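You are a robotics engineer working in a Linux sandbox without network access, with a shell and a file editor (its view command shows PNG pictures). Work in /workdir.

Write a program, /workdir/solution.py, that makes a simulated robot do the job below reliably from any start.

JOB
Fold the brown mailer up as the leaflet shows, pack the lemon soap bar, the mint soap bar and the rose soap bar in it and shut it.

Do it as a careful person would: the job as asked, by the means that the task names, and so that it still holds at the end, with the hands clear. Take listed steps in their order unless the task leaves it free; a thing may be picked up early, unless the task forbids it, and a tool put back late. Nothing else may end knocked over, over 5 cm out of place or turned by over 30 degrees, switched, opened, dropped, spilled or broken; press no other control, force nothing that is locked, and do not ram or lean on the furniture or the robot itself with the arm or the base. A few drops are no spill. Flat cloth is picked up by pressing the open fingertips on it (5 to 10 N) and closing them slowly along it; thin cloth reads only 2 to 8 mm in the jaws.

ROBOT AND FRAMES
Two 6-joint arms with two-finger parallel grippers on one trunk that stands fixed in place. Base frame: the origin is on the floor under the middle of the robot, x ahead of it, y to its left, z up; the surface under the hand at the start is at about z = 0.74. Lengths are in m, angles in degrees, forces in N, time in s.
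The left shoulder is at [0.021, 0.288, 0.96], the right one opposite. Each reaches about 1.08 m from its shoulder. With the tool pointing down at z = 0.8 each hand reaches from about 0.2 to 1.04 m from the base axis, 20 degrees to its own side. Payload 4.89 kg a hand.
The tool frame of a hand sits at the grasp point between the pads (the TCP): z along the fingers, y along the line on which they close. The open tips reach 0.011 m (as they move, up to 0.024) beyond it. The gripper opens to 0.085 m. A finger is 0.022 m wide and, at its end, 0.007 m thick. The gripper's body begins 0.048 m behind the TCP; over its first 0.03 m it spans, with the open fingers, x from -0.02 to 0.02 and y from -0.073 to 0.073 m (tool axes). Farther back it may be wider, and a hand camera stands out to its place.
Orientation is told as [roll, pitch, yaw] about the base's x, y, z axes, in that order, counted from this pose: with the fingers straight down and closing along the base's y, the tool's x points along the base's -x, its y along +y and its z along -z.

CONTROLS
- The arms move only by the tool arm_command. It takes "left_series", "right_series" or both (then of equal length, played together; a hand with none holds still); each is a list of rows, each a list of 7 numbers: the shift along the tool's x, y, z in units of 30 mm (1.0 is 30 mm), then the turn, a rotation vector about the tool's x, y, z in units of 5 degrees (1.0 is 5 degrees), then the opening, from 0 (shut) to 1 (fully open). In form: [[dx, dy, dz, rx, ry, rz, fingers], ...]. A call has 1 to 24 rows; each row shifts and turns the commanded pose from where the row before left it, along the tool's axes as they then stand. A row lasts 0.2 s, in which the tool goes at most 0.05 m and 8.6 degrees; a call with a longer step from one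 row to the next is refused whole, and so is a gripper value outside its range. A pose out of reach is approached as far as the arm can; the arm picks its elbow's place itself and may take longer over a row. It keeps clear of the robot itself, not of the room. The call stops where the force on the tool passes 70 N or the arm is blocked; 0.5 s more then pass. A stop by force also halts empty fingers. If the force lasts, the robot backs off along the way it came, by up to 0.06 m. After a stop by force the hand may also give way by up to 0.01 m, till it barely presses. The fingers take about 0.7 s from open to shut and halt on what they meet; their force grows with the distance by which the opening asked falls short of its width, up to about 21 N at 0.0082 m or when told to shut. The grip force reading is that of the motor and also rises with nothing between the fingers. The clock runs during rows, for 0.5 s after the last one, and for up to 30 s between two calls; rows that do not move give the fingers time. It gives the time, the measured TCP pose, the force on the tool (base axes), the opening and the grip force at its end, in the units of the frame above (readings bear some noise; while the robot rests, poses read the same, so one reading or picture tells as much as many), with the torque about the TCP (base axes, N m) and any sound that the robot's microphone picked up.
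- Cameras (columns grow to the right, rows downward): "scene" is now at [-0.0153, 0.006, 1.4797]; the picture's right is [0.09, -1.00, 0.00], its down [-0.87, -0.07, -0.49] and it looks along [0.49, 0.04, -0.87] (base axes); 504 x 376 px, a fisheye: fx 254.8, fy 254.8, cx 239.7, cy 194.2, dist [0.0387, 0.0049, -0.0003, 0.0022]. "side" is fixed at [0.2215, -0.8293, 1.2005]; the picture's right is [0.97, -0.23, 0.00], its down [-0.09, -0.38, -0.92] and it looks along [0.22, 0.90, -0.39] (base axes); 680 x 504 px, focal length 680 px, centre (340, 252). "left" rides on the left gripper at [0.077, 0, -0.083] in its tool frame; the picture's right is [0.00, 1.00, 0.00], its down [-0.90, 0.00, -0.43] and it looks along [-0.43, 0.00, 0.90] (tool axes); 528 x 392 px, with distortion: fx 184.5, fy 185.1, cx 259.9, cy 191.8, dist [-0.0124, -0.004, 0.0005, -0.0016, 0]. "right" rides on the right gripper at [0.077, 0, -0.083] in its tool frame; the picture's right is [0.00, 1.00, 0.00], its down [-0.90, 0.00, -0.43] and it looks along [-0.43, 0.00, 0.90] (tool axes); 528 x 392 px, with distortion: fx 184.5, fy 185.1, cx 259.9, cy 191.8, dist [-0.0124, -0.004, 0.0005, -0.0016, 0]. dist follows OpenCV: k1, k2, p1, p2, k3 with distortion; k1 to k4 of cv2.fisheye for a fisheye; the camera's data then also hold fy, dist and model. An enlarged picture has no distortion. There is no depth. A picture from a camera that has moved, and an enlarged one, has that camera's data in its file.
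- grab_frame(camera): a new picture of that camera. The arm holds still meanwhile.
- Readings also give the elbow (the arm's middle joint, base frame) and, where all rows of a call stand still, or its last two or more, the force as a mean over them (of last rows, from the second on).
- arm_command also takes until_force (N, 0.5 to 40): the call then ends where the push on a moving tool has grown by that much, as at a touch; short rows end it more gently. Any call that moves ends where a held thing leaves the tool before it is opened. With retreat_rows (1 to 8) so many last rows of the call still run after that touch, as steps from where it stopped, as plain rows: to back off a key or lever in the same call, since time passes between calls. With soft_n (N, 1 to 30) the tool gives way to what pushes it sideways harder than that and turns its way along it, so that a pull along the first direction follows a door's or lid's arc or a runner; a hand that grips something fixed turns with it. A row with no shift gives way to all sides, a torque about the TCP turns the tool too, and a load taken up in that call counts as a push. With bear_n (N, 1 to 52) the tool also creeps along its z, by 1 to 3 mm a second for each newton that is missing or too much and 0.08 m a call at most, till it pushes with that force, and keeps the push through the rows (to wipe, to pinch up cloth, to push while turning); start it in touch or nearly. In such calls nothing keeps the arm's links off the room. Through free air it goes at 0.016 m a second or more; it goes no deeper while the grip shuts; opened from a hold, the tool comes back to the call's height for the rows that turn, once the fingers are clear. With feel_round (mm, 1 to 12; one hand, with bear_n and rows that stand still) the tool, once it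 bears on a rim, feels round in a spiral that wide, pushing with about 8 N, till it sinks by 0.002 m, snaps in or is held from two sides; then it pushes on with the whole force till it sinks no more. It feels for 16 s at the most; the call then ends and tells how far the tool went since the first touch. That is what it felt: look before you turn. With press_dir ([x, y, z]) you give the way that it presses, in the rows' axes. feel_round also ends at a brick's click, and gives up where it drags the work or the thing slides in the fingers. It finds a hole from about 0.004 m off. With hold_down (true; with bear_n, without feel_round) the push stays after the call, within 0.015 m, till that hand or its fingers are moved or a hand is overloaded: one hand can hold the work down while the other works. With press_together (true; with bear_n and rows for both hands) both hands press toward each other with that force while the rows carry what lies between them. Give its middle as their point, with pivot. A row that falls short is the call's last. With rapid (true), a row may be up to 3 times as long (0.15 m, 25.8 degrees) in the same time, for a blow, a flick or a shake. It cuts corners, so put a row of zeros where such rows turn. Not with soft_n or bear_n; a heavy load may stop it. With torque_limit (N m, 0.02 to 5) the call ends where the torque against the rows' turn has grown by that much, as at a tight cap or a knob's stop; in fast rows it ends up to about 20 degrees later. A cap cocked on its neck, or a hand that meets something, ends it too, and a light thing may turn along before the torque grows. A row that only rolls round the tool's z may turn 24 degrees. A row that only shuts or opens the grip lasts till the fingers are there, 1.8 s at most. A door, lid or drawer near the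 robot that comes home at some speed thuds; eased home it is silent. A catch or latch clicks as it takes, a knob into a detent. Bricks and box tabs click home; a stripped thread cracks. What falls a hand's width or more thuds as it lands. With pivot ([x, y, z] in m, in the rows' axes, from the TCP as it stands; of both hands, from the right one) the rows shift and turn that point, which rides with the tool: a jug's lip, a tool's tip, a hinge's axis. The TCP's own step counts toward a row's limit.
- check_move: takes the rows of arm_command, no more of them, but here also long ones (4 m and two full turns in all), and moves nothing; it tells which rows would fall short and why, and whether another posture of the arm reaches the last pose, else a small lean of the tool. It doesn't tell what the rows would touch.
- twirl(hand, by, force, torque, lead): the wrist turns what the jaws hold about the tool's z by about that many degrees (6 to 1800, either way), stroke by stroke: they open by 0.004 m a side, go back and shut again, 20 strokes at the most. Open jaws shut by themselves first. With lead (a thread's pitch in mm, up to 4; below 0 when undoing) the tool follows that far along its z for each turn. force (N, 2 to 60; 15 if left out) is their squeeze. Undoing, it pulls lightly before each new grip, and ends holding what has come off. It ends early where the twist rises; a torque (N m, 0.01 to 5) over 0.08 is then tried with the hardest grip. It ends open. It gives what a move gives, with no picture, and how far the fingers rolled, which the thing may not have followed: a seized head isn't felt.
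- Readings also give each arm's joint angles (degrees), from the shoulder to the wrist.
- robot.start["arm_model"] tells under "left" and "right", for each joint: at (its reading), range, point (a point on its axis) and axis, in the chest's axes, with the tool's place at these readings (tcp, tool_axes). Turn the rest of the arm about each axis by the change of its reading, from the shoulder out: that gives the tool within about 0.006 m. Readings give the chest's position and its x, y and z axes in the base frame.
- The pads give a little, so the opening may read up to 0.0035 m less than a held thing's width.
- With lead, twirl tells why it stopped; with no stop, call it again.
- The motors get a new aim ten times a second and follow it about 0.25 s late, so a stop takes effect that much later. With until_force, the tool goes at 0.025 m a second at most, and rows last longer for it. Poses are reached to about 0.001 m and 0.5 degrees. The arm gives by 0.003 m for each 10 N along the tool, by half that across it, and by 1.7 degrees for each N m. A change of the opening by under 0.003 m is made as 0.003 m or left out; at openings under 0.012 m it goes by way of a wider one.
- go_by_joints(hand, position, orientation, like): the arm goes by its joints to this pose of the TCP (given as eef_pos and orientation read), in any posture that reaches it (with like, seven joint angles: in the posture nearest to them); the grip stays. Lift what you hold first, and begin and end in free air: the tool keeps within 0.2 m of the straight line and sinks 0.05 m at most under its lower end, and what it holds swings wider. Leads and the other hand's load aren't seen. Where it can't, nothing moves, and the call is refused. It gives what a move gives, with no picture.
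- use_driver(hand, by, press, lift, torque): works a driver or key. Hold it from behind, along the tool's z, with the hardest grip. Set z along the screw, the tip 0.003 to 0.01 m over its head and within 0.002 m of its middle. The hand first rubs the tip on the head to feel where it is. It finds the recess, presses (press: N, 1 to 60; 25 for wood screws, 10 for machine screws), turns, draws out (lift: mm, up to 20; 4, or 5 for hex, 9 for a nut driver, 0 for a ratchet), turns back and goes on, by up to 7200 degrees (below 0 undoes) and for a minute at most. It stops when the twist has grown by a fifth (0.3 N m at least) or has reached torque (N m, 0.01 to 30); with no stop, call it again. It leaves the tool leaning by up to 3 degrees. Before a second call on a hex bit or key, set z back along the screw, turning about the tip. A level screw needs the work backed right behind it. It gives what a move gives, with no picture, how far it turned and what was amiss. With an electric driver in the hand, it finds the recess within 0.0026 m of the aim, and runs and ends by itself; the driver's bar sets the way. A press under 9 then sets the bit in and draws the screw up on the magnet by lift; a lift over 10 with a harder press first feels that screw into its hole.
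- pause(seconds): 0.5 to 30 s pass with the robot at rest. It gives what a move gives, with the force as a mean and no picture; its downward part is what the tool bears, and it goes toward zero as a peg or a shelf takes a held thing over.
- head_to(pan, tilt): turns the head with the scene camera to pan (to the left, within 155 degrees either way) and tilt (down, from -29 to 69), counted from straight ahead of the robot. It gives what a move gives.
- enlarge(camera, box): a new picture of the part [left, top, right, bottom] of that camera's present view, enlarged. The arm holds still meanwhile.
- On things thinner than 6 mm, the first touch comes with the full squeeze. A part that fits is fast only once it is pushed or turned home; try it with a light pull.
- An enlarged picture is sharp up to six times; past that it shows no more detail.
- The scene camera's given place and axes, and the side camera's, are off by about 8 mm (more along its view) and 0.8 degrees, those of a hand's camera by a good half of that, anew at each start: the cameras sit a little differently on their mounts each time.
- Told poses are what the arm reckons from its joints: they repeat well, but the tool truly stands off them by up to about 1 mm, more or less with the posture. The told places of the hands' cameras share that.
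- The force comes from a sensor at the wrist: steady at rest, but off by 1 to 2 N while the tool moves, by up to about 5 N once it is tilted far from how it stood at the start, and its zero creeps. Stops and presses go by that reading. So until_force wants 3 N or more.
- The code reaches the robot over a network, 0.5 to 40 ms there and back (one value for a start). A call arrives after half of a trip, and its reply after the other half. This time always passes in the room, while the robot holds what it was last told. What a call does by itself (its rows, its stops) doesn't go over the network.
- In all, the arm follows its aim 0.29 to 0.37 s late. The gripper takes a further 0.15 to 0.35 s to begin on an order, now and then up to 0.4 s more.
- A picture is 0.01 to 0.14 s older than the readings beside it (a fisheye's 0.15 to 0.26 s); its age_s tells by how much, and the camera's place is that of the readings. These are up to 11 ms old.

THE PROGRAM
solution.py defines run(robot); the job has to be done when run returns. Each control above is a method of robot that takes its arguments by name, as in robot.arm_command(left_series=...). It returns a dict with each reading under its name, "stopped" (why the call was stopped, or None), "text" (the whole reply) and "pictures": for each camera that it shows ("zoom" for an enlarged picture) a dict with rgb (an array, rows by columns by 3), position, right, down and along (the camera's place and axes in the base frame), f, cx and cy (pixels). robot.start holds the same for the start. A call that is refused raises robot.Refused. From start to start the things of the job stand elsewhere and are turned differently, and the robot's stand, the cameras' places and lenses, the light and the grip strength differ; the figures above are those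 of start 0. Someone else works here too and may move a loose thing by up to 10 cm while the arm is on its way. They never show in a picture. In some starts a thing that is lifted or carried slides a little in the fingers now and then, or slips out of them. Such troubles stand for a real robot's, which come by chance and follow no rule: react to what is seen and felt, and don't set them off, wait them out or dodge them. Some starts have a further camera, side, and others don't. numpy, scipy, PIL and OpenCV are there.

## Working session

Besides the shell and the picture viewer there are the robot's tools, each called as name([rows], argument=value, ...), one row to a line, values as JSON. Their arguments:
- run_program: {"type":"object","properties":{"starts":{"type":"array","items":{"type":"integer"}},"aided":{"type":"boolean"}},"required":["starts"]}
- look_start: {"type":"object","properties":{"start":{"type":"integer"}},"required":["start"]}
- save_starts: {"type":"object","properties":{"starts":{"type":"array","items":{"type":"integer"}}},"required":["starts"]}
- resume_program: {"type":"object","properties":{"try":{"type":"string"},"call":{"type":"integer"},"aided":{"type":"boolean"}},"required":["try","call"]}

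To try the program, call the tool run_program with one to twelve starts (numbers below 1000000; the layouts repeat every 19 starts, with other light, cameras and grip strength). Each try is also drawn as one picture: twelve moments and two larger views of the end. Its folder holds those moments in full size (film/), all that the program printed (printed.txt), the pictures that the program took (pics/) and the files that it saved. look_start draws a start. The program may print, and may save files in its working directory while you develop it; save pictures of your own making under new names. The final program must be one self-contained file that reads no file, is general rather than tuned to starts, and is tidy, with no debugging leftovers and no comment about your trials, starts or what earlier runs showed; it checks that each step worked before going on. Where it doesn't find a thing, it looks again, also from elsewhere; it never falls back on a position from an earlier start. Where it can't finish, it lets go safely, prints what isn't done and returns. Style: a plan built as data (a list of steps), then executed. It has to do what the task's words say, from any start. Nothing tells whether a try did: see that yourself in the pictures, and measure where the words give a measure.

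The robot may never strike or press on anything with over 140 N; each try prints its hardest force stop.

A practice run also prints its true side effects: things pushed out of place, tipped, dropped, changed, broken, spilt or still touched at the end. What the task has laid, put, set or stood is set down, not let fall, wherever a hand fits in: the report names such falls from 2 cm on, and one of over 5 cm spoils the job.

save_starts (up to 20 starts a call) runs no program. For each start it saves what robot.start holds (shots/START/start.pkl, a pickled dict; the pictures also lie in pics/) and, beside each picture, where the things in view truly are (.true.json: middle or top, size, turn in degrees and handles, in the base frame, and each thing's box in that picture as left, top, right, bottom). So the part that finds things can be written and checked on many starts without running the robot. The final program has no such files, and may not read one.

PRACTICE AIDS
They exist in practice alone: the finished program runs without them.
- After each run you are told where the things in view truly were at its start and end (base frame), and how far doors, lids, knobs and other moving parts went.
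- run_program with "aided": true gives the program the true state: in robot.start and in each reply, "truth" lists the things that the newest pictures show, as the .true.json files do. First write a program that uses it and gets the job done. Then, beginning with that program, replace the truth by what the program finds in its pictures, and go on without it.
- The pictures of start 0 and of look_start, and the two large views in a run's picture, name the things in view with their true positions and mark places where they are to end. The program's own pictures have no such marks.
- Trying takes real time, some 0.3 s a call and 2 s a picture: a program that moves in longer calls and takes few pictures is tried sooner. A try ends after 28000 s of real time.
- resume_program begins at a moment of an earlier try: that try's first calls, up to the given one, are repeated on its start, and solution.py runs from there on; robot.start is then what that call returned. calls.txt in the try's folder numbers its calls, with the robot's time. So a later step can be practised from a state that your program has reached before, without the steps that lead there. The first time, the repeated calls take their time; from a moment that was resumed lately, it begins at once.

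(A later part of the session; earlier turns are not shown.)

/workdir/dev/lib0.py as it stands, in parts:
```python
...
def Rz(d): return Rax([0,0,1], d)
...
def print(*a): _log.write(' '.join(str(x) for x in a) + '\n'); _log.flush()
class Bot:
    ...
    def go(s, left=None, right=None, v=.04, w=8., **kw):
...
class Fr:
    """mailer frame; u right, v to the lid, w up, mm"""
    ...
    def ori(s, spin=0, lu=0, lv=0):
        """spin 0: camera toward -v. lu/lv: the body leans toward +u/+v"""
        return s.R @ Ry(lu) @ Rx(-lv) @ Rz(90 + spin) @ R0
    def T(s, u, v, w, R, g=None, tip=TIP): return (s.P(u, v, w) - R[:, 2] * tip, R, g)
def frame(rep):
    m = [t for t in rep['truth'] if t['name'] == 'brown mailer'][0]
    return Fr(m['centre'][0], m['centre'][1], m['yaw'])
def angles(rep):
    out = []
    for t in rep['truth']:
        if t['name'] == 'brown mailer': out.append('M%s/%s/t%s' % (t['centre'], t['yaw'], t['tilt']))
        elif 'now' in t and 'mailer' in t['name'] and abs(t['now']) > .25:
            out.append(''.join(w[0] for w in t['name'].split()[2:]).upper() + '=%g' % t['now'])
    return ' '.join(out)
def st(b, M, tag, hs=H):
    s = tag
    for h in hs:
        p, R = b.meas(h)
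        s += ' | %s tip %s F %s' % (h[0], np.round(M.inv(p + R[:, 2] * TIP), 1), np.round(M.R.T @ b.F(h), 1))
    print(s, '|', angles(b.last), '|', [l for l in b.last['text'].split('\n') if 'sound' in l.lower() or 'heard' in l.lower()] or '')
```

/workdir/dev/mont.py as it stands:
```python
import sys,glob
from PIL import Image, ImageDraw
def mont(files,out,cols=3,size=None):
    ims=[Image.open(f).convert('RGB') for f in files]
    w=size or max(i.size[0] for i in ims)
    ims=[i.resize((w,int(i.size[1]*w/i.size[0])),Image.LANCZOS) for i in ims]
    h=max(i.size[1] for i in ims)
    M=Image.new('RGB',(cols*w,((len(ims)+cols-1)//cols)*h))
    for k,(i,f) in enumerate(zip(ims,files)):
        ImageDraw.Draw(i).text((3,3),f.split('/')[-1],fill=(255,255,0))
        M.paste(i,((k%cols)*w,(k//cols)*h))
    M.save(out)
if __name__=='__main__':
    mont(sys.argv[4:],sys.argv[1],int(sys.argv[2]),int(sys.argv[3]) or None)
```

run_program(starts=[0,7], aided=true)

```text
start 0: the program ran to its end; ended at 54 s after 26 calls; force stops 0; side effects: parcel is still touched; picture: runs/010_start0/film.png
truly, at the start (base frame, m): brown mailer middle [0.353, -0.044, 0.741], turned -96.0 degrees; lemon soap bar middle [0.58, 0.125, 0.748], turned -33.0 degrees; brown mailer inside top [0.357, -0.044, 0.743], turned -96.0 degrees; mint soap bar middle [0.478, -0.254, 0.748], turned 62.0 degrees; rose soap bar middle [0.59, -0.301, 0.748], turned -170.0 degrees; filter housing middle [0.565, -0.503, 0.789], turned -90.0 degrees; blue button middle [0.52, 0.23, 0.747], turned -90.0 degrees; red ringed valve middle [0.45, 0.23, 0.774], turned -90.0 degrees; brown mailer left lid wing middle [0.528, 0.044, 0.741], turned to 0.0 degrees (shut 90.0, open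 0.0); filter housing middle [0.475, -0.503, 0.789], turned -90.0 degrees; brown mailer left back ear middle [0.446, 0.06, 0.741], turned to 0.0 degrees (shut 90.0, open 0.0); red button middle [0.52, 0.288, 0.747], turned -90.0 degrees; blue ringed valve middle [0.45, 0.288, 0.774], turned -90.0 degrees; brown mailer left inner wall middle [0.373, 0.149, 0.741], turned to -0.0 degrees (shut 90.0, open 0.0); brown mailer left wall top middle [0.37, 0.115, 0.741], turned to -0.0 degrees (shut 90.0, open 0.0); brown mailer left outer wall middle [0.366, 0.081, 0.741], turned to -0.0 degrees (shut 90.0, open 0.0)
truly, at the end (base frame, m): brown mailer middle [0.394, -0.048, 0.741], turned -94.0 degrees; lemon soap bar middle [0.58, 0.125, 0.748], turned -33.0 degrees; brown mailer inside top [0.398, -0.048, 0.743], turned -94.0 degrees; mint soap bar middle [0.478, -0.254, 0.748], turned 62.0 degrees; rose soap bar middle [0.59, -0.301, 0.748], turned -170.0 degrees; brown mailer left outer wall middle [0.402, 0.077, 0.742], turned to 0.1 degrees (shut 90.0, open 0.0); brown mailer left wall top middle [0.405, 0.112, 0.742], turned to 0.0 degrees (shut 90.0, open 0.0); brown mailer front wall middle [0.313, -0.042, 0.751], turned to 16.8 degrees (shut 90.0, open 0.0); brown mailer right front ear middle [0.307, -0.155, 0.75], turned to 0.0 degrees (shut 90.0, open 0.0); brown mailer left front ear middle [0.322, 0.07, 0.75], turned to 0.0 degrees (shut 90.0, open 0.0); brown mailer left back ear middle [0.483, 0.059, 0.742], turned to 0.2 degrees (shut 90.0, open 0.0); brown mailer left inner wall middle [0.407, 0.146, 0.742], turned to 0.0 degrees (shut 90.0, open 0.0); brown mailer right outer wall middle [0.386, -0.172, 0.742], turned to 0.0 degrees (shut 90.0,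 open 0.0); brown mailer back wall middle [0.477, -0.053, 0.741], turned to 0.0 degrees (shut 90.0, open 0.0); brown mailer right wall top middle [0.384, -0.207, 0.742], turned to 0.0 degrees (shut 90.0, open 0.0); brown mailer right inner wall middle [0.381, -0.241, 0.742], turned to 0.0 degrees (shut 90.0, open 0.0)
truly, parts that move: brown mailer left lid wing turns from 90 (shut) to 0 (open) degrees: 0 at the start, 0 to 0.1 on the way, 0.1 at the end; brown mailer left back ear turns from 90 (shut) to 0 (open) degrees: 0 at the start, 0 to 0.2 on the way, 0.2 at the end; brown mailer left inner wall turns from 90 (shut) to 0 (open) degrees: -0 at the start, -0 to -0 on the way, 0 at the end; brown mailer left wall top turns from 90 (shut) to 0 (open) degrees: -0 at the start, -0 to -0 on the way, 0 at the end; brown mailer left outer wall turns from 90 (shut) to 0 (open) degrees: -0 at the start, -0 to 0.1 on the way, 0.1 at the end; brown mailer back wall turns from 90 (shut) to 0 (open) degrees: -0 at the start, -0 to -0 on the way, 0 at the end; brown mailer front wall turns from 90 (shut) to 0 (open) degrees: 0 at the start, 0 to 87.4 on the way, 16.8 at the end; brown mailer right front ear turns from 90 (shut) to 0 (open) degrees: -0 at the start, -0 to -0 on the way, 0 at the end

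start 7: the program ran to its end; ended at 54 s after 26 calls; force stops 0; side effects: parcel is still touched; picture: runs/010_start7/film.png
truly, at the start (base frame, m): brown mailer middle [0.367, -0.056, 0.741], turned -85.0 degrees; lemon soap bar middle [0.651, 0.232, 0.748], turned -114.0 degrees; brown mailer inside top [0.371, -0.056, 0.743], turned -85.0 degrees; mint soap bar middle [0.606, -0.25, 0.748], turned 68.0 degrees; rose soap bar middle [0.659, -0.151, 0.748], turned -148.0 degrees; filter housing middle [0.615, -0.403, 0.789], turned -90.0 degrees; filter housing middle [0.525, -0.403, 0.789], turned -90.0 degrees; silt cartridge middle [0.61, -0.485, 0.783], turned -90.0 degrees; mineral cartridge middle [0.53, -0.485, 0.783], turned -90.0 degrees; filter housing middle [0.435, -0.403, 0.789], turned -90.0 degrees; carbon cartridge middle [0.45, -0.485, 0.783], turned -90.0 degrees; brown mailer right lid wing middle [0.54, -0.147, 0.741], turned to 0.0 degrees (shut 90.0, open 0.0); brown mailer right inner wall middle [0.384, -0.249, 0.741], turned to -0.0 degrees (shut 90.0, open 0.0); brown mailer right back ear middle [0.458, -0.162, 0.741], turned to 0.0 degrees (shut 90.0, open 0.0); soap parcel leaflet middle [0.82, -0.028, 0.873], turned -87.0 degrees; brown mailer left lid wing middle [0.522, 0.062, 0.741], turned to 0.0 degrees (shut 90.0, open 0.0)
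truly, at the end (base frame, m): brown mailer middle [0.409, -0.052, 0.741], turned -83.0 degrees; lemon soap bar middle [0.651, 0.232, 0.748], turned -114.0 degrees; brown mailer inside top [0.413, -0.051, 0.743], turned -83.0 degrees; mint soap bar middle [0.606, -0.25, 0.748], turned 68.0 degrees; rose soap bar middle [0.659, -0.151, 0.748], turned -148.0 degrees; brown mailer left outer wall middle [0.393, 0.072, 0.742], turned to 0.1 degrees (shut 90.0, open 0.0); brown mailer left wall top middle [0.389, 0.107, 0.742], turned to 0.0 degrees (shut 90.0, open 0.0); brown mailer front wall middle [0.328, -0.062, 0.75], turned to 16.7 degrees (shut 90.0, open 0.0); brown mailer right front ear middle [0.343, -0.173, 0.75], turned to 0.0 degrees (shut 90.0, open 0.0); brown mailer left front ear middle [0.315, 0.05, 0.75], turned to 0.0 degrees (shut 90.0, open 0.0); brown mailer left back ear middle [0.476, 0.07, 0.742], turned to 0.1 degrees (shut 90.0, open 0.0); brown mailer left inner wall middle [0.385, 0.141, 0.742], turned to 0.0 degrees (shut 90.0, open 0.0); brown mailer right outer wall middle [0.424, -0.176, 0.742], turned to 0.0 degrees (shut 90.0, open 0.0); brown mailer back wall middle [0.491, -0.042, 0.741], turned to 0.0 degrees (shut 90.0, open 0.0); brown mailer right wall top middle [0.429, -0.21, 0.742], turned to 0.1 degrees (shut 90.0, open 0.0); brown mailer right inner wall middle [0.433, -0.244, 0.742], turned to 0.1 degrees (shut 90.0, open 0.0)
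truly, parts that move: brown mailer right lid wing turns from 90 (shut) to 0 (open) degrees: 0 at the start, 0 to 0 on the way, 0 at the end; brown mailer right inner wall turns from 90 (shut) to 0 (open) degrees: -0 at the start, -0 to 0.1 on the way, 0.1 at the end; brown mailer right back ear turns from 90 (shut) to 0 (open) degrees: 0 at the start, 0 to 0 on the way, 0 at the end; brown mailer left lid wing turns from 90 (shut) to 0 (open) degrees: 0 at the start, 0 to 0 on the way, 0 at the end; brown mailer back wall turns from 90 (shut) to 0 (open) degrees: -0 at the start, -0 to 0.1 on the way, 0 at the end; brown mailer front wall turns from 90 (shut) to 0 (open) degrees: 0 at the start, 0 to 86.9 on the way, 16.7 at the end; brown mailer right front ear turns from 90 (shut) to 0 (open) degrees: -0 at the start, -0 to -0 on the way, 0 at the end; brown mailer left back ear turns from 90 (shut) to 0 (open) degrees: 0 at the start, 0 to 0.1 on the way, 0.1 at the end
```

```bash
/workdir/dev/l 2 | sed -E 's/\| l tip[^|]*\|/|/; s/M\[0.3.., -0.0.., 0.741\]//'
```

```text
runs/010_start0
edge | r tip [  25.2 -124.3    0.6] F [  0.6 -12.4   2.6] | /-96.0/t0 | 
a65 | r tip [ 25.8 -90.4  56.5] F [  5.3 -11.6  14.6] | /-95.0/t0 FW=62 | 
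a90 | r tip [ 24.9 -64.6  48.7] F [-0.4 -3.4  1.4] | /-95.0/t0 FW=87.4 | 
rehold | r tip [ 24.9 -63.8  48.8] F [-0.4 -0.7  0.5] | /-94.0/t0 FW=41.5 | 
push 140 | r tip [ 49.8 -26.3  34.3] F [ 0.3 -0.9 -0.1] | /-94.0/t0 FW=41 | 
   back | /-94.0/t0 FW=41 | 
push 140 | r tip [ 50.1 -26.3  33.7] F [0.4 0.  0.3] | /-94.0/t0 FW=41 | 
dwell | r tip [ 50.1 -26.3  33.6] F [ 0.5 -0.   0.2] | /-94.0/t0 FW=41 | 
   back | /-94.0/t0 FW=41 | 
push 160 | r tip [ 49.7 -17.5  19.4] F [0.3 0.2 1. ] | /-94.0/t0 FW=35.9 | 
   back | /-94.0/t0 FW=35.7 | 
push 172 | r tip [ 49.8 -14.   10.3] F [ 1.3 -0.5  3.3] | /-94.0/t0 FW=20.3 | 
   back | /-94.0/t0 FW=31 | 
push 180 | r tip [ 49.6 -14.1   4.5] F [ 0.1 -3.8  5.9] | /-94.0/t0 FW=3.2 | 
   back | /-94.0/t0 FW=20.2 | 
push 188 | r tip [ 49.8 -15.3   3.4] F [ 3.3 -6.7 23.1] | /-94.0/t0 | 
   back | /-94.0/t0 FW=16.8 | 
rev 70 | r tip [ 49.6 -56.2  48.7] F [0.  0.6 0.5] | /-94.0/t0 FW=16.8 | 
   back | /-94.0/t0 FW=16.8 | 
rev 45 | r tip [ 50.  -74.2  38.1] F [ 0.8 -0.6 -0.2] | /-94.0/t0 FW=16.8 | 
   back | /-94.0/t0 FW=16.8 | 
rev 15 | r tip [ 49.6 -87.1  17.1] F [-0.1 -0.  -0.2] | /-94.0/t0 FW=16.8 | 
   back | /-94.0/t0 FW=16.8 | 
54.0
runs/010_start7
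edge | r tip [  25.9 -124.9    0.2] F [  0.5 -11.1   2.2] | /-85.0/t0 | 
a65 | r tip [ 26.4 -90.6  56.2] F [  3.5 -11.3  12.6] | /-85.0/t0 FW=62.4 | 
a90 | r tip [ 25.6 -65.8  49.8] F [-1.6 -3.2  0.6] | /-85.0/t0 FW=86.9 | 
rehold | r tip [ 25.7 -65.   49.6] F [-0.5  0.1  0.1] | M[0.408, -0.052, 0.741]/-83.0/t0 FW=41.4 | 
push 140 | r tip [ 50.2 -26.7  34.4] F [-0.4 -0.4  0.1] | M[0.408, -0.052, 0.741]/-83.0/t0 FW=41.4 | 
   back | M[0.409, -0.052, 0.741]/-83.0/t0 FW=41.4 | 
push 140 | r tip [ 50.1 -26.7  34.1] F [-0.  -0.3  0.7] | M[0.409, -0.052, 0.741]/-83.0/t0 FW=41.4 | 
dwell | r tip [ 50.2 -26.9  34.1] F [-0.  -0.5  0.5] | M[0.409, -0.052, 0.741]/-83.0/t0 FW=41.4 | 
   back | M[0.409, -0.052, 0.741]/-83.0/t0 FW=41.4 | 
push 160 | r tip [ 50.  -18.6  19.9] F [-0.7  0.4  0.1] | M[0.409, -0.052, 0.741]/-83.0/t0 FW=35.2 | 
   back | M[0.409, -0.052, 0.741]/-83.0/t0 FW=35.2 | 
push 172 | r tip [ 50.2 -16.2  10.7] F [ 0.4 -0.7  2.2] | M[0.409, -0.052, 0.741]/-83.0/t0 FW=20.9 | 
   back | M[0.409, -0.052, 0.741]/-83.0/t0 FW=30.9 | 
push 180 | r tip [ 49.8 -15.4   4.2] F [ 0.4 -2.6  5.5] | M[0.409, -0.052, 0.741]/-83.0/t0 FW=3.8 | 
   back | M[0.409, -0.052, 0.741]/-83.0/t0 FW=20.8 | 
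push 188 | r tip [ 49.6 -15.8   3. ] F [-1.  -8.2 22.4] | M[0.409, -0.052, 0.741]/-83.0/t0 | 
   back | M[0.409, -0.052, 0.741]/-83.0/t0 FW=16.7 | 
rev 70 | r tip [ 50.1 -56.9  48.3] F [ 0.4  0.8 -0.4] | M[0.409, -0.052, 0.741]/-83.0/t0 FW=16.7 | 
   back | M[0.409, -0.052, 0.741]/-83.0/t0 FW=16.7 | 
rev 45 | r tip [ 49.7 -75.4  37.7] F [-0.2  0.4 -0.2] | M[0.409, -0.052, 0.741]/-83.0/t0 FW=16.7 | 
   back | M[0.409, -0.052, 0.741]/-83.0/t0 FW=16.7 | 
rev 15 | r tip [ 50.  -88.   16.7] F [-0.6 -0.   0. ] | M[0.409, -0.052, 0.741]/-83.0/t0 FW=16.7 | 
   back | M[0.409, -0.052, 0.741]/-83.0/t0 FW=16.7 | 
53.7
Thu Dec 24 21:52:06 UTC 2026
```

```bash
cd /workdir && cat >> dev/lib0.py <<'EOF'
def cs(a): return np.cos(np.radians(a)), np.sin(np.radians(a))
class Flap:
    """flat flap: hinge point h(u,v), outward d, length L"""
    def __init__(s, M, h, d, L, R): s.M, s.h, s.d, s.L, s.R = M, np.array(h, float), np.array(d, float), L, R
    def at(s, r, w): return s.M.T(*(s.h + s.d * (r + 11)), w, s.R, 0.)
    def edge(s, a, pre): c, n = cs(a); return s.at((s.L - pre) * c, (s.L - pre) * n - a / 30)
    def face(s, a, h=14):
        c, n = cs(a)
        if a <= 90: return s.at(s.L * c + 1.35 * n, max(2, s.L * n - h))
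        return s.at((s.L - h) * c + 1.35 * n, 1.35 + (s.L - h) * n - 1.35 * c)
def hold(M, u, v, R, deep=-6): return [M.T(u, v, 40, R, 0.), M.T(u, v, 9, R), M.T(u, v, 3, R), M.T(u, v, deep, R)]
def lift(b, M, hand, f, pre):
    b.go(**{hand: [f.at(f.L + 5, 30), f.at(f.L + 5, 6), f.at(f.L + 5, 0), f.at(f.L, 0), f.at(f.L - pre, 0)]}); st(b, M, 'edge', [hand])
    b.go(**{hand: [f.edge(a, pre) for a in (3, 8, 15, 25, 35, 45, 55, 62)]}); st(b, M, 'a62', [hand])
    b.go(**{hand: [f.edge(48, pre * .7), f.edge(35, pre / 3), f.edge(30, -6), f.at(f.L + 3, 8)] + [f.face(a) for a in range(30, 91, 12)]}); st(b, M, 'a90', [hand])
def cyc(b, M, hand, f, a1, dwell=0):
    b.go(**{hand: [f.face(a) for a in list(np.arange(90, a1, 15)) + [a1]]}); st(b, M, 'push %d' % a1, [hand])
    if dwell: b.last = b.r.pause(seconds=dwell); st(b, M, 'dwell', [hand])
    b.go(**{hand: [f.face(a) for a in np.arange(a1 - 15, 55, -20)]}); st(b, M, '   back', [])
EOF
cat > dev/e2.py <<'EOF'
def run(robot):
    b = Bot(robot); M = frame(robot.start)
    RL = M.ori(0, lu=-30, lv=0)
    f = Flap(M, (25, -51.7), (0, -1), 62.8, M.ori(0))
    b.go(left=[M.T(0, 38, 150, RL, 0.)] + hold(M, 0, 37, RL), right=[f.at(70, 150)])
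    lift(b, M, 'right', f, 5)
    f = Flap(M, (50, -51.7), (0, -1), 62.8, M.ori(0, lu=5))
    b.go(right=[f.face(65), f.face(40), f.at(65, 22)])
    b.go(left=[M.T(0, 38, 20, RL)] + hold(M, -70, 37, RL)); st(b, M, 'rehold')
    b.go(right=[f.face(50), f.face(70)])
    cyc(b, M, 'right', f, 140, 8); cyc(b, M, 'right', f, 160); cyc(b, M, 'right', f, 172); cyc(b, M, 'right', f, 183)
    b.go(right=[f.at(60, 110)])
    f = Flap(M, (90, 77), (1, 0), 49, M.ori(90))
    b.go(left=[M.T(-70, 38, 20, RL)] + hold(M, -60, 77, RL), right=[f.at(55, 110)]); st(b, M, 'rehold')
    b.last = robot.enlarge(camera='side', box=[170,170,510,480])
    lift(b, M, 'right', f, 3.5)
    cyc(b, M, 'right', f, 140); cyc(b, M, 'right', f, 160); cyc(b, M, 'right', f, 183)
    print(b.last['clock'])
EOF
cat dev/lib0.py dev/e2.py > solution.py
```

```text
(no output)
```

run_program(starts=[0], aided=true)

```text
start 0: the program ran to its end; ended at 59 s after 28 calls; force stops 0; side effects: parcel back is still touched; picture: runs/011_start0/film.png
truly, at the start (base frame, m): brown mailer middle [0.353, -0.044, 0.741], turned -96.0 degrees; lemon soap bar middle [0.58, 0.125, 0.748], turned -33.0 degrees; brown mailer inside top [0.357, -0.044, 0.743], turned -96.0 degrees; mint soap bar middle [0.478, -0.254, 0.748], turned 62.0 degrees; rose soap bar middle [0.59, -0.301, 0.748], turned -170.0 degrees; filter housing middle [0.565, -0.503, 0.789], turned -90.0 degrees; blue button middle [0.52, 0.23, 0.747], turned -90.0 degrees; red ringed valve middle [0.45, 0.23, 0.774], turned -90.0 degrees; brown mailer left lid wing middle [0.528, 0.044, 0.741], turned to 0.0 degrees (shut 90.0, open 0.0); filter housing middle [0.475, -0.503, 0.789], turned -90.0 degrees; brown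 mailer left back ear middle [0.446, 0.06, 0.741], turned to 0.0 degrees (shut 90.0, open 0.0); red button middle [0.52, 0.288, 0.747], turned -90.0 degrees; blue ringed valve middle [0.45, 0.288, 0.774], turned -90.0 degrees; brown mailer left inner wall middle [0.373, 0.149, 0.741], turned to -0.0 degrees (shut 90.0, open 0.0); brown mailer left wall top middle [0.37, 0.115, 0.741], turned to -0.0 degrees (shut 90.0, open 0.0); brown mailer left outer wall middle [0.366, 0.081, 0.741], turned to -0.0 degrees (shut 90.0, open 0.0)
truly, at the end (base frame, m): brown mailer middle [0.358, -0.045, 0.742], turned -94.0 degrees; lemon soap bar middle [0.58, 0.125, 0.748], turned -33.0 degrees; brown mailer inside top [0.362, -0.045, 0.743], turned -94.0 degrees; mint soap bar middle [0.478, -0.254, 0.748], turned 62.0 degrees; rose soap bar middle [0.59, -0.301, 0.748], turned -170.0 degrees; brown mailer left back ear middle [0.448, 0.061, 0.742], turned to 0.1 degrees (shut 90.0, open 0.0); brown mailer right back ear middle [0.431, -0.164, 0.742], turned to 0.1 degrees (shut 90.0, open 0.0); brown mailer back wall middle [0.441, -0.051, 0.741], turned to 0.0 degrees (shut 90.0, open 0.0); brown mailer right outer wall middle [0.348, -0.17, 0.742], turned to 0.1 degrees (shut 90.0, open 0.0); brown mailer left outer wall middle [0.368, 0.08, 0.742], turned to 0.1 degrees (shut 90.0, open 0.0); brown mailer right wall top middle [0.346, -0.204, 0.742], turned to -0.0 degrees (shut 90.0, open 0.0); brown mailer left lid wing middle [0.53, 0.047, 0.742], turned to 0.1 degrees (shut 90.0, open 0.0); brown mailer right lid wing middle [0.514, -0.162, 0.742], turned to 0.0 degrees (shut 90.0, open 0.0); brown mailer right inner wall middle [0.343, -0.238, 0.742], turned to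 -0.0 degrees (shut 90.0, open 0.0); brown mailer lid middle [0.522, -0.058, 0.742], turned to 0.0 degrees (shut 90.0, open 0.0); brown mailer left wall top middle [0.37, 0.114, 0.742], turned to -0.0 degrees (shut 90.0, open 0.0)
truly, parts that move: brown mailer left lid wing turns from 90 (shut) to 0 (open) degrees: 0 at the start, 0 to 0.1 on the way, 0.1 at the end; brown mailer left back ear turns from 90 (shut) to 0 (open) degrees: 0 at the start, 0 to 0.1 on the way, 0.1 at the end; brown mailer left inner wall turns from 90 (shut) to 0 (open) degrees: -0 at the start, -0 to -0 on the way, -0 at the end; brown mailer left wall top turns from 90 (shut) to 0 (open) degrees: -0 at the start, -0 to -0 on the way, -0 at the end; brown mailer left outer wall turns from 90 (shut) to 0 (open) degrees: -0 at the start, -0 to 0.3 on the way, 0.1 at the end; brown mailer back wall turns from 90 (shut) to 0 (open) degrees: 0 at the start, 0 to 0.2 on the way, 0 at the end; brown mailer front wall turns from 90 (shut) to 0 (open) degrees: -0 at the start, -0 to 162.3 on the way, 89.7 at the end; brown mailer lid turns from 90 (shut) to 0 (open) degrees: -0 at the start, -0 to -0 on the way, 0 at the end
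```

```bash
/workdir/dev/l | sed -E 's/\| l tip[^|]*\|/|/; s/M\[0.35., -0.04., 0.741\]//'
```

```text
runs/011_start0
edge | r tip [  25.3 -123.4    0.5] F [ 0.8 -9.3  2.9] | /-96.0/t0 LOW=0.3 | 
a62 | r tip [ 25.7 -93.5  53.5] F [  4.7 -15.   14.6] | /-95.0/t0 FW=56.8 LOW=0.3 | 
a90 | r tip [ 24.8 -64.1  48.8] F [-0.4 -3.5  1. ] | /-95.0/t0 FW=86.4 LOW=0.3 | 
rehold | r tip [  49.9 -127.2   22.6] F [-0.  -0.5  0.1] | /-95.0/t0 LOW=0.3 FW=40.9 | 
push 140 | r tip [ 49.4 -25.5  35.7] F [-1.2 -3.5  3.7] | /-95.0/t0 FW=134.6 RFE=-0.4 LFE=-0.4 | 
dwell | r tip [ 49.6 -25.1  35.5] F [-0.9 -2.7  3.8] | /-95.0/t0 FW=134.8 RFE=-1.1 LFE=-1.1 | 
   back | /-95.0/t0 FW=79.4 RFE=-1.1 LFE=-1.1 | 
push 160 | r tip [ 49.3 -18.9  27.3] F [  0.7 -11.8  20.9] | /-94.0/t0 FW=147 RFE=-24.9 LFE=-24.9 | 
   back | /-94.0/t0 FW=82.1 RFE=-10.5 LFE=-10.5 | 
push 172 | r tip [ 49.3 -14.   17.7] F [ 4.  -7.2 25.6] | /-94.0/t0 RFE=-71.2 FW=160.5 LFE=-71.2 | 
   back | /-94.0/t0 FW=86 RFE=-34.9 LFE=-34.9 | 
push 183 | r tip [ 49.4 -14.   15.8] F [  4.7 -12.8  46. ] | /-94.0/t0 RFE=-78.8 FW=162.3 LFE=-78.8 | 
   back | /-94.0/t0 FW=89.8 RFE=-38.4 LFE=-38.4 | 
rehold | r tip [156.2  76.9 110.9] F [ 0.2 -0.5  0.2] | M[0.358, -0.045, 0.742]/-94.0/t0 FW=89.7 LFE=-38.4 | 
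edge | r tip [147.   77.4   0.5] F [-0.1 -0.   0.5] | M[0.358, -0.045, 0.742]/-94.0/t0 | 
a62 | r tip [122.3  77.6  38.6] F [ 0.3 -0.1  0.1] | M[0.358, -0.045, 0.742]/-94.0/t0 | 
a90 | r tip [102.4  77.3  35.4] F [0.6 0.5 0.3] | M[0.358, -0.045, 0.742]/-94.0/t0 | 
push 140 | r tip [75.7 77.7 25.2] F [-0.2 -0.3  0.1] | M[0.358, -0.045, 0.742]/-94.0/t0 RFE=-38.4 | 
   back | M[0.358, -0.045, 0.742]/-94.0/t0 | 
push 160 | r tip [68.  77.4 14.9] F [ 0.1 -0.1  0. ] | M[0.358, -0.045, 0.742]/-94.0/t0 FW=89.7 | 
   back | M[0.358, -0.045, 0.742]/-94.0/t0 | 
push 183 | r tip [66.1 77.5  3. ] F [1.1 0.2 5.8] | M[0.358, -0.045, 0.742]/-94.0/t0 FW=89.7 | 
   back | M[0.358, -0.045, 0.742]/-94.0/t0 | 
58.6
024_zoom.png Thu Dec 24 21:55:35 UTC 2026
```

View /workdir/runs/011_start0/pics/024_zoom.png

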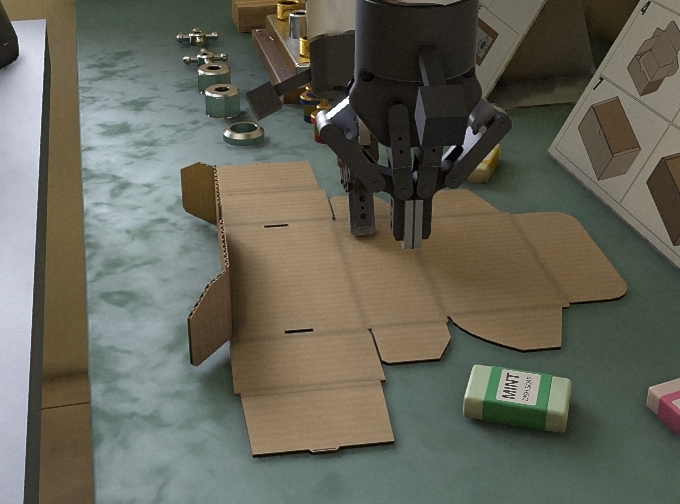

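```bash
cd /workdir && cat >> dev/lib0.py <<'EOF'
def tiplen(w): return (24 - 56.9 + np.sqrt(57.15 ** 2 - (w / 2 - 5.4) ** 2)) / 1000
def G(M, u, v, w, R, width=0.): return M.T(u, v, w, R, width / 85, tiplen(width))
PIV = {'left outer wall': (-93, 0), 'right outer wall': (93, 0), 'back wall': (0, 51.7), 'front wall': (0, -51.7)}
CEN = {'left lid wing': (-105.5, 164.2), 'right lid wing': (105.5, 164.2), 'left back ear': (-112.7, 81.5), 'right back ear': (112.7, 81.5), 'left front ear': (-112.7, -81.5), 'right front ear': (112.7, -81.5),
       'left inner wall': (-193.8, 0), 'right inner wall': (193.8, 0), 'left wall top': (-159.7, 0), 'right wall top': (159.7, 0), 'left outer wall': (-124.7, 0), 'right outer wall': (124.7, 0), 'tuck flap': (0, 242.3), 'lid': (0, 164.4), 'back wall': (0, 83.2), 'front wall': (0, -82.5)}
def frame(rep):
    A, B = [], []
    for t in rep['truth']:
        n = t['name'][13:]
        if t['name'] == 'brown mailer': A.append((0, 0)); B.append(t['centre'][:2]); yaw0 = t['yaw']
        if t['name'].startswith('brown mailer '):
            if n in PIV: A.append(PIV[n]); B.append(t['pivot'][:2])
            if n in CEN and t['centre'][2] < .7435: A.append(CEN[n]); B.append(t['centre'][:2])
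    A = np.array(A) / 1000; B = np.array(B); a, b_ = A - A.mean(0), B - B.mean(0)
    yaw = np.degrees(np.arctan2((a[:, 0] * b_[:, 1] - a[:, 1] * b_[:, 0]).sum(), (a * b_).sum())) if len(A) > 2 else yaw0
    o = B.mean(0) - Rz(yaw)[:2, :2] @ A.mean(0)
    return Fr(o[0], o[1], yaw)
def snap(b, box=(170, 150, 510, 480), cam='side'):
    b.last = b.r.enlarge(camera=cam, box=list(box)); print('   snap', angles(b.last))
def wait(b, M, s, tag='dwell', hs=H): b.last = b.r.pause(seconds=s); st(b, M, tag, hs)
EOF
cat > dev/e3.py <<'EOF'
def back_wall(b):
    M = frame(b.last)
    RL = M.ori(0, lu=-30, lv=-10); RR = M.ori(90, lv=4); W = 60.; H3 = 214.2; L = 59.8
    def far(r, w, R=RR, width=W):
        q = np.array([25, H3 + r, w]) + M.R.T @ R[:, 1] * (width / 2) * -np.sign((M.R.T @ R[:, 1])[1])
        return G(M, *q, R, width)
    b.go(left=[M.T(-25, 165, 150, RL, 0.)] + hold(M, -25, 165, RL), right=[far(L + 5, 150), far(L + 5, 30), far(L + 5, 6), far(L + 5, .3)])
    st(b, M, 'down')
    b.go(right=[far(L, .3), far(L - 4, .3)]); st(b, M, 'edge')
    def edge(a, pre): c, n = cs(a); return far((L - pre) * c, .3 + (L - pre) * n)
    b.go(right=[edge(a, np.interp(a, [15, 60], [4, 2.5])) for a in (3, 8, 15, 25, 35, 45, 55)]); st(b, M, 'a55')
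    b.go(right=[edge(45, 2), edge(32, 0), edge(25, -6), far(L + 3, 7)] + [far(L * cs(a)[0] + 1.35, max(7, L * cs(a)[1] - 22)) for a in (25, 40, 55, 70, 85)]); st(b, M, 'a85')
    RV = M.ori(90)
    b.go(right=[G(M, 25, H3 - 8, 34, RV, 20), G(M, 25, H3, 33, RV, 0), G(M, 25, H3, 33, RV, 0), G(M, 25, H3, 33, RV, 0)]); st(b, M, 'pinch'); print(b.last['right_grip_width'], b.last['right_grasp_force'])
    b.go(left=[M.T(-25, 165, 20, RL), M.T(-20, -20, 40, RL)] + hold(M, -20, -20, RL)); st(b, M, 'rehold')
    snap(b)
    def zz(h1, liddir, extra=0):
        c, n = cs(h1); c2, n2 = cs(liddir)
        return G(M, 25, 51.7 + 62.8 * c + (99.7 + extra) * c2, 33 + 62.8 * n + (99.7 + extra) * n2, RV, 0)
    b.go(right=[zz(a, a) for a in (3, 10, 20, 30)]); st(b, M, 'p30')
    b.go(right=[zz(a, a) for a in (40, 50, 60, 70, 80, 90)]); st(b, M, 'p90')
    b.go(right=[zz(a, a) for a in (80, 70, 60, 50, 40, 30)]); st(b, M, 'p30')
    b.go(right=[zz(40, 25), zz(50, 25), zz(60, 27)]); st(b, M, 'z60')
    b.go(right=[zz(75, 32), zz(90, 40), zz(105, 48), zz(118, 54), zz(129, 58)]); st(b, M, 'z129')
    snap(b)
    for dw in (5, 5, 10):
        wait(b, M, dw)
        b.go(right=[zz(115, 56), zz(100, 54), zz(88, 52)]); st(b, M, 'z88')
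        if dw < 10: b.go(right=[zz(100, 54), zz(115, 56), zz(129, 58)])
    p = zz(88, 52)
    b.go(right=[(p[0], p[1], .5), (p[0], p[1], .7), (p[0] + [0, 0, .05], p[1], .7)]); st(b, M, 'free')
    snap(b)
    b.go(left=[M.T(-20, -20, 20, RL), M.T(-60, -20, 120, RL)])
def front_wall(b):
    M = frame(b.last)
    RL = M.ori(0, lu=-30, lv=-5)
    f = Flap(M, (25, -51.7), (0, -1), 62.8, M.ori(0, lu=8))
    p = b.cmd['right']
    b.go(left=hold(M, -25, 22, RL), right=[(p[0] + M.R @ [.1, 0, .03], p[1], 0.), M.T(120, -100, 200, f.R, 0.), f.at(70, 120)])
    b.go(right=[f.at(f.L + 5, 30), f.at(f.L + 5, 6), f.at(f.L + 5, 0), f.at(f.L, 0), f.at(f.L - 5, 0)]); st(b, M, 'edge')
    def edge(a, pre): c, n = cs(a); return f.at((f.L - pre) * c, (f.L - pre) * n)
    b.go(right=[edge(a, np.interp(a, [15, 60], [5, 3])) for a in (3, 8, 15, 25, 35, 45, 55)]); st(b, M, 'a55')
    b.go(right=[edge(45, 2), edge(32, 0), edge(25, -6), f.at(f.L + 3, 8)] + [f.face(a) for a in range(30, 91, 12)]); st(b, M, 'a90')
    cyc(b, M, 'right', f, 135, 2); cyc(b, M, 'right', f, 135, 4); cyc(b, M, 'right', f, 135, 8); cyc(b, M, 'right', f, 135, 16)
    b.go(right=[f.at(60, 110)], left=[M.T(-25, 22, 20, RL), M.T(-60, 0, 120, RL)])
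    snap(b)
def run(robot):
    b = Bot(robot)
    back_wall(b); print('END back', b.last['clock'])
    front_wall(b); print('END front', b.last['clock'])
EOF
cat dev/lib0.py dev/e3.py > solution.py
```

```text
(no output)
```

run_program(starts=[0], aided=true)

```text
start 0: the program crashed; ended at 109 s after 42 calls; force stops 0; side effects: none; picture: runs/012_start0/film.png
truly, at the start (base frame, m): brown mailer middle [0.353, -0.044, 0.741], turned -96.0 degrees; lemon soap bar middle [0.58, 0.125, 0.748], turned -33.0 degrees; brown mailer inside top [0.357, -0.044, 0.743], turned -96.0 degrees; mint soap bar middle [0.478, -0.254, 0.748], turned 62.0 degrees; rose soap bar middle [0.59, -0.301, 0.748], turned -170.0 degrees; filter housing middle [0.565, -0.503, 0.789], turned -90.0 degrees; blue button middle [0.52, 0.23, 0.747], turned -90.0 degrees; red ringed valve middle [0.45, 0.23, 0.774], turned -90.0 degrees; brown mailer left lid wing middle [0.528, 0.044, 0.741], turned to 0.0 degrees (shut 90.0, open 0.0); filter housing middle [0.475, -0.503, 0.789], turned -90.0 degrees; brown mailer left back ear middle [0.446, 0.06, 0.741], turned to 0.0 degrees (shut 90.0, open 0.0); red button middle [0.52, 0.288, 0.747], turned -90.0 degrees; blue ringed valve middle [0.45, 0.288, 0.774], turned -90.0 degrees; brown mailer left inner wall middle [0.373, 0.149, 0.741], turned to -0.0 degrees (shut 90.0, open 0.0); brown mailer left wall top middle [0.37, 0.115, 0.741], turned to -0.0 degrees (shut 90.0, open 0.0); brown mailer left outer wall middle [0.366, 0.081, 0.741], turned to -0.0 degrees (shut 90.0, open 0.0)
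truly, at the end (base frame, m): brown mailer middle [0.355, -0.044, 0.741], turned -95.0 degrees; lemon soap bar middle [0.58, 0.125, 0.748], turned -33.0 degrees; brown mailer inside top [0.359, -0.044, 0.743], turned -95.0 degrees; mint soap bar middle [0.478, -0.254, 0.748], turned 62.0 degrees; rose soap bar middle [0.59, -0.301, 0.748], turned -170.0 degrees; brown mailer front wall middle [0.273, -0.036, 0.742], turned to 0.7 degrees (shut 90.0, open 0.0); brown mailer left outer wall middle [0.366, 0.081, 0.742], turned to 0.2 degrees (shut 90.0, open 0.0); brown mailer right front ear middle [0.264, -0.149, 0.742], turned to 0.0 degrees (shut 90.0, open 0.0); brown mailer left front ear middle [0.284, 0.076, 0.742], turned to 0.0 degrees (shut 90.0, open 0.0); brown mailer left wall top middle [0.37, 0.116, 0.742], turned to -0.0 degrees (shut 90.0, open 0.0); brown mailer left back ear middle [0.447, 0.061, 0.742], turned to 0.2 degrees (shut 90.0, open 0.0); brown mailer back wall middle [0.438, -0.051, 0.742], turned to 0.0 degrees (shut 90.0, open 0.0); brown mailer left inner wall middle [0.373, 0.149, 0.742], turned to -0.0 degrees (shut 90.0, open 0.0); brown mailer right outer wall middle [0.344, -0.168, 0.742], turned to 0.3 degrees (shut 90.0, open 0.0); brown mailer left lid wing middle [0.528, 0.046, 0.742], turned to 0.3 degrees (shut 90.0, open 0.0); brown mailer right wall top middle [0.341, -0.203, 0.742], turned to -0.0 degrees (shut 90.0, open 0.0)
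truly, parts that move: brown mailer left lid wing turns from 90 (shut) to 0 (open) degrees: 0 at the start, 0 to 0.3 on the way, 0.3 at the end; brown mailer left back ear turns from 90 (shut) to 0 (open) degrees: 0 at the start, 0 to 0.2 on the way, 0.2 at the end; brown mailer left inner wall turns from 90 (shut) to 0 (open) degrees: -0 at the start, -0 to -0 on the way, -0 at the end; brown mailer left wall top turns from 90 (shut) to 0 (open) degrees: -0 at the start, -0 to -0 on the way, -0 at the end; brown mailer left outer wall turns from 90 (shut) to 0 (open) degrees: -0 at the start, -0 to 0.2 on the way, 0.2 at the end; brown mailer tuck flap turns from 90 (shut) to 0 (open) degrees: 0.1 at the start, 0.1 to 0.3 on the way, 0.3 at the end; brown mailer lid turns from 90 (shut) to 0 (open) degrees: 0 at the start, -0.1 to 0 on the way, -0.1 at the end; brown mailer back wall turns from 90 (shut) to 0 (open) degrees: -0 at the start, -0 to 0.1 on the way, 0 at the end
Traceback (most recent call last):
  File "solution.py", line 170, in run
    front_wall(b); print('END front', b.last['clock'])
                                      ~~~~~~^^^^^^^^^
KeyError: 'clock'
```

```bash
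cd /workdir; dev/l | sed -E 's/\| l tip[^F]*F/| lF/; s/M\[0.35., -0.04., 0.741\]//'; d=$(ls -d runs/* | tail -1); python3 dev/mont.py pics/m.png 2 560 $d/pics/*zoom.png
```

```text
runs/012_start0
down | lF [-2.2 -0.6 23.3] | r tip [ 24.5 249.   -2. ] F [-0.7 -0.3  1.3] | M[0.353, -0.044, 0.742]/-96.0/t0 | 
edge | lF [-2.7 -0.7 23.5] | r tip [ 25.  240.4  -2.5] F [-0.9  3.6  0.4] | M[0.353, -0.044, 0.742]/-96.0/t0 | 
a55 | lF [-2.2 -0.5 23. ] | r tip [ 25.2 217.1  43.8] F [-1.4  0.5  0.2] | M[0.353, -0.044, 0.742]/-96.0/t0 LLW=0.3 TF=0.3 | 
a85 | lF [-2.6 -0.2 22.8] | r tip [ 24.7 190.6  34.7] F [-0.8 -0.1 -0.1] | M[0.353, -0.044, 0.742]/-96.0/t0 LLW=0.3 TF=0.3 | 
pinch | lF [-2.4 -0.9 23.4] | r tip [ 25.2 214.4  33.2] F [ 0.2 -1.1 -0.2] | M[0.353, -0.044, 0.742]/-96.0/t0 TF=0.3 LLW=0.3 | 
0.0 16.1
rehold | lF [-3.7 -2.  26.9] | r tip [ 25.3 214.5  33.2] F [-0.3 -0.9  0.1] | /-96.0/t0 TF=0.3 LLW=0.3 | 
   snap /-96.0/t0 TF=0.3 LLW=0.3
p30 | lF [-3.7 -0.8 26. ] | r tip [ 25.1 192.4 114.3] F [ 0.4 -0.6  0.1] | /-96.0/t0 TF=0.3 | 
p90 | lF [-3.7 -1.2 26.7] | r tip [ 24.5  52.1 195.2] F [-0.2  0.2 -0.1] | /-96.0/t0 | 
p30 | lF [-2.4 -2.2 26.9] | r tip [ 24.6 192.4 114.4] F [-0.1  0.2  0.8] | /-96.0/t0 TF=0.3 | 
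z60 | lF [-3.2 -1.2 26.3] | r tip [ 25.3 172.6 132.4] F [-0.2 -0.  -0.4] | /-96.0/t0 TF=0.3 | 
z129 | lF [-3.6 -1.4 26.5] | r tip [ 25.1  65.3 167.1] F [-0.2 -0.  -0.5] | /-96.0/t0 | 
   snap /-96.0/t0
dwell | lF [-3.  -1.6 26.8] | r tip [ 25.2  65.2 166.1] F [-0.1 -0.3 -0.1] | /-96.0/t0 | 
z88 | lF [-2.5 -2.3 27.2] | r tip [ 24.8 115.5 174.3] F [-0.6 -0.4  0.1] | /-96.0/t0 | 
dwell | lF [-2.8 -1.6 26.9] | r tip [ 25.   65.4 166.5] F [ 0.3 -0.6  0.1] | /-96.0/t0 | 
z88 | lF [-2.9 -2.4 27. ] | r tip [ 25.  115.8 174.6] F [-0.1 -0.7 -0.3] | /-96.0/t0 | 
dwell | lF [-3.  -1.4 26.9] | r tip [ 24.8  65.8 166.4] F [0.1 0.3 0.5] | /-96.0/t0 | 
z88 | lF [-2.5 -1.8 26.6] | r tip [ 24.7 115.7 173.9] F [ 0.  -0.4  0.4] | /-96.0/t0 | 
free | lF [-3.3 -1.3 26.7] | r tip [ 24.6 115.9 224.2] F [ 0.3 -0.2  0.1] | /-96.0/t0 | 
   snap /-96.0/t0
END back 52.6
edge | lF [-2.4 -1.9 24.2] | r tip [  25.8 -124.3    0.9] F [  1.5 -11.8   5.9] | /-96.0/t0 LLW=0.3 | 
a55 | lF [-2.7  1.9 24.2] | r tip [ 25.6 -96.8  48.7] F [ 0.8 -0.8  0. ] | /-95.0/t0 FW=0.6 ROW=0.4 LLW=0.3 | 
a90 | lF [-2.2  1.5 24.9] | r tip [ 25.7 -63.6  48.6] F [-0.2 -0.  -0.1] | /-95.0/t0 FW=0.6 ROW=0.4 LLW=0.3 | 
push 135 | r tip [ 25.1 -28.9  36.7] F [ 0.1 -0.1  0.5] | /-95.0/t0 FW=0.6 ROW=0.4 | 
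dwell | r tip [ 25.2 -29.1  36.7] F [ 0.3 -0.1  0.4] | /-95.0/t0 FW=0.6 ROW=0.3 | 
   back | /-95.0/t0 FW=0.6 ROW=0.3 LLW=0.3 | 
push 135 | r tip [ 24.8 -28.7  36.5] F [ 0.2 -1.1  0.3] | /-95.0/t0 FW=0.6 ROW=0.3 | 
dwell | r tip [ 24.9 -28.9  36.5] F [-0.2 -0.5  0.4] | /-95.0/t0 FW=0.6 ROW=0.3 | 
   back | /-95.0/t0 FW=0.6 ROW=0.3 LLW=0.3 | 
push 135 | r tip [ 24.5 -28.6  36.5] F [ 0.2 -0.6 -0.2] | /-95.0/t0 FW=0.6 ROW=0.3 | 
dwell | r tip [ 24.6 -28.8  36.5] F [ 0.1 -0.1  0. ] | /-95.0/t0 FW=0.6 ROW=0.3 | 
   back | /-95.0/t0 FW=0.6 ROW=0.3 LLW=0.3 | 
push 135 | r tip [ 25.3 -28.   36.1] F [0.6 0.2 0.1] | /-95.0/t0 FW=0.6 ROW=0.3 | 
dwell | r tip [ 25.1 -28.4  36.3] F [0.1 0.  0. ] | /-95.0/t0 FW=0.6 ROW=0.3 | 
   back | /-95.0/t0 FW=0.7 ROW=0.3 LLW=0.3 | 
   snap /-95.0/t0 FW=0.7 ROW=0.3 LLW=0.3
009_zoom.png 016_zoom.png 029_zoom.png 054_zoom.png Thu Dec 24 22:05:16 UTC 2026
```

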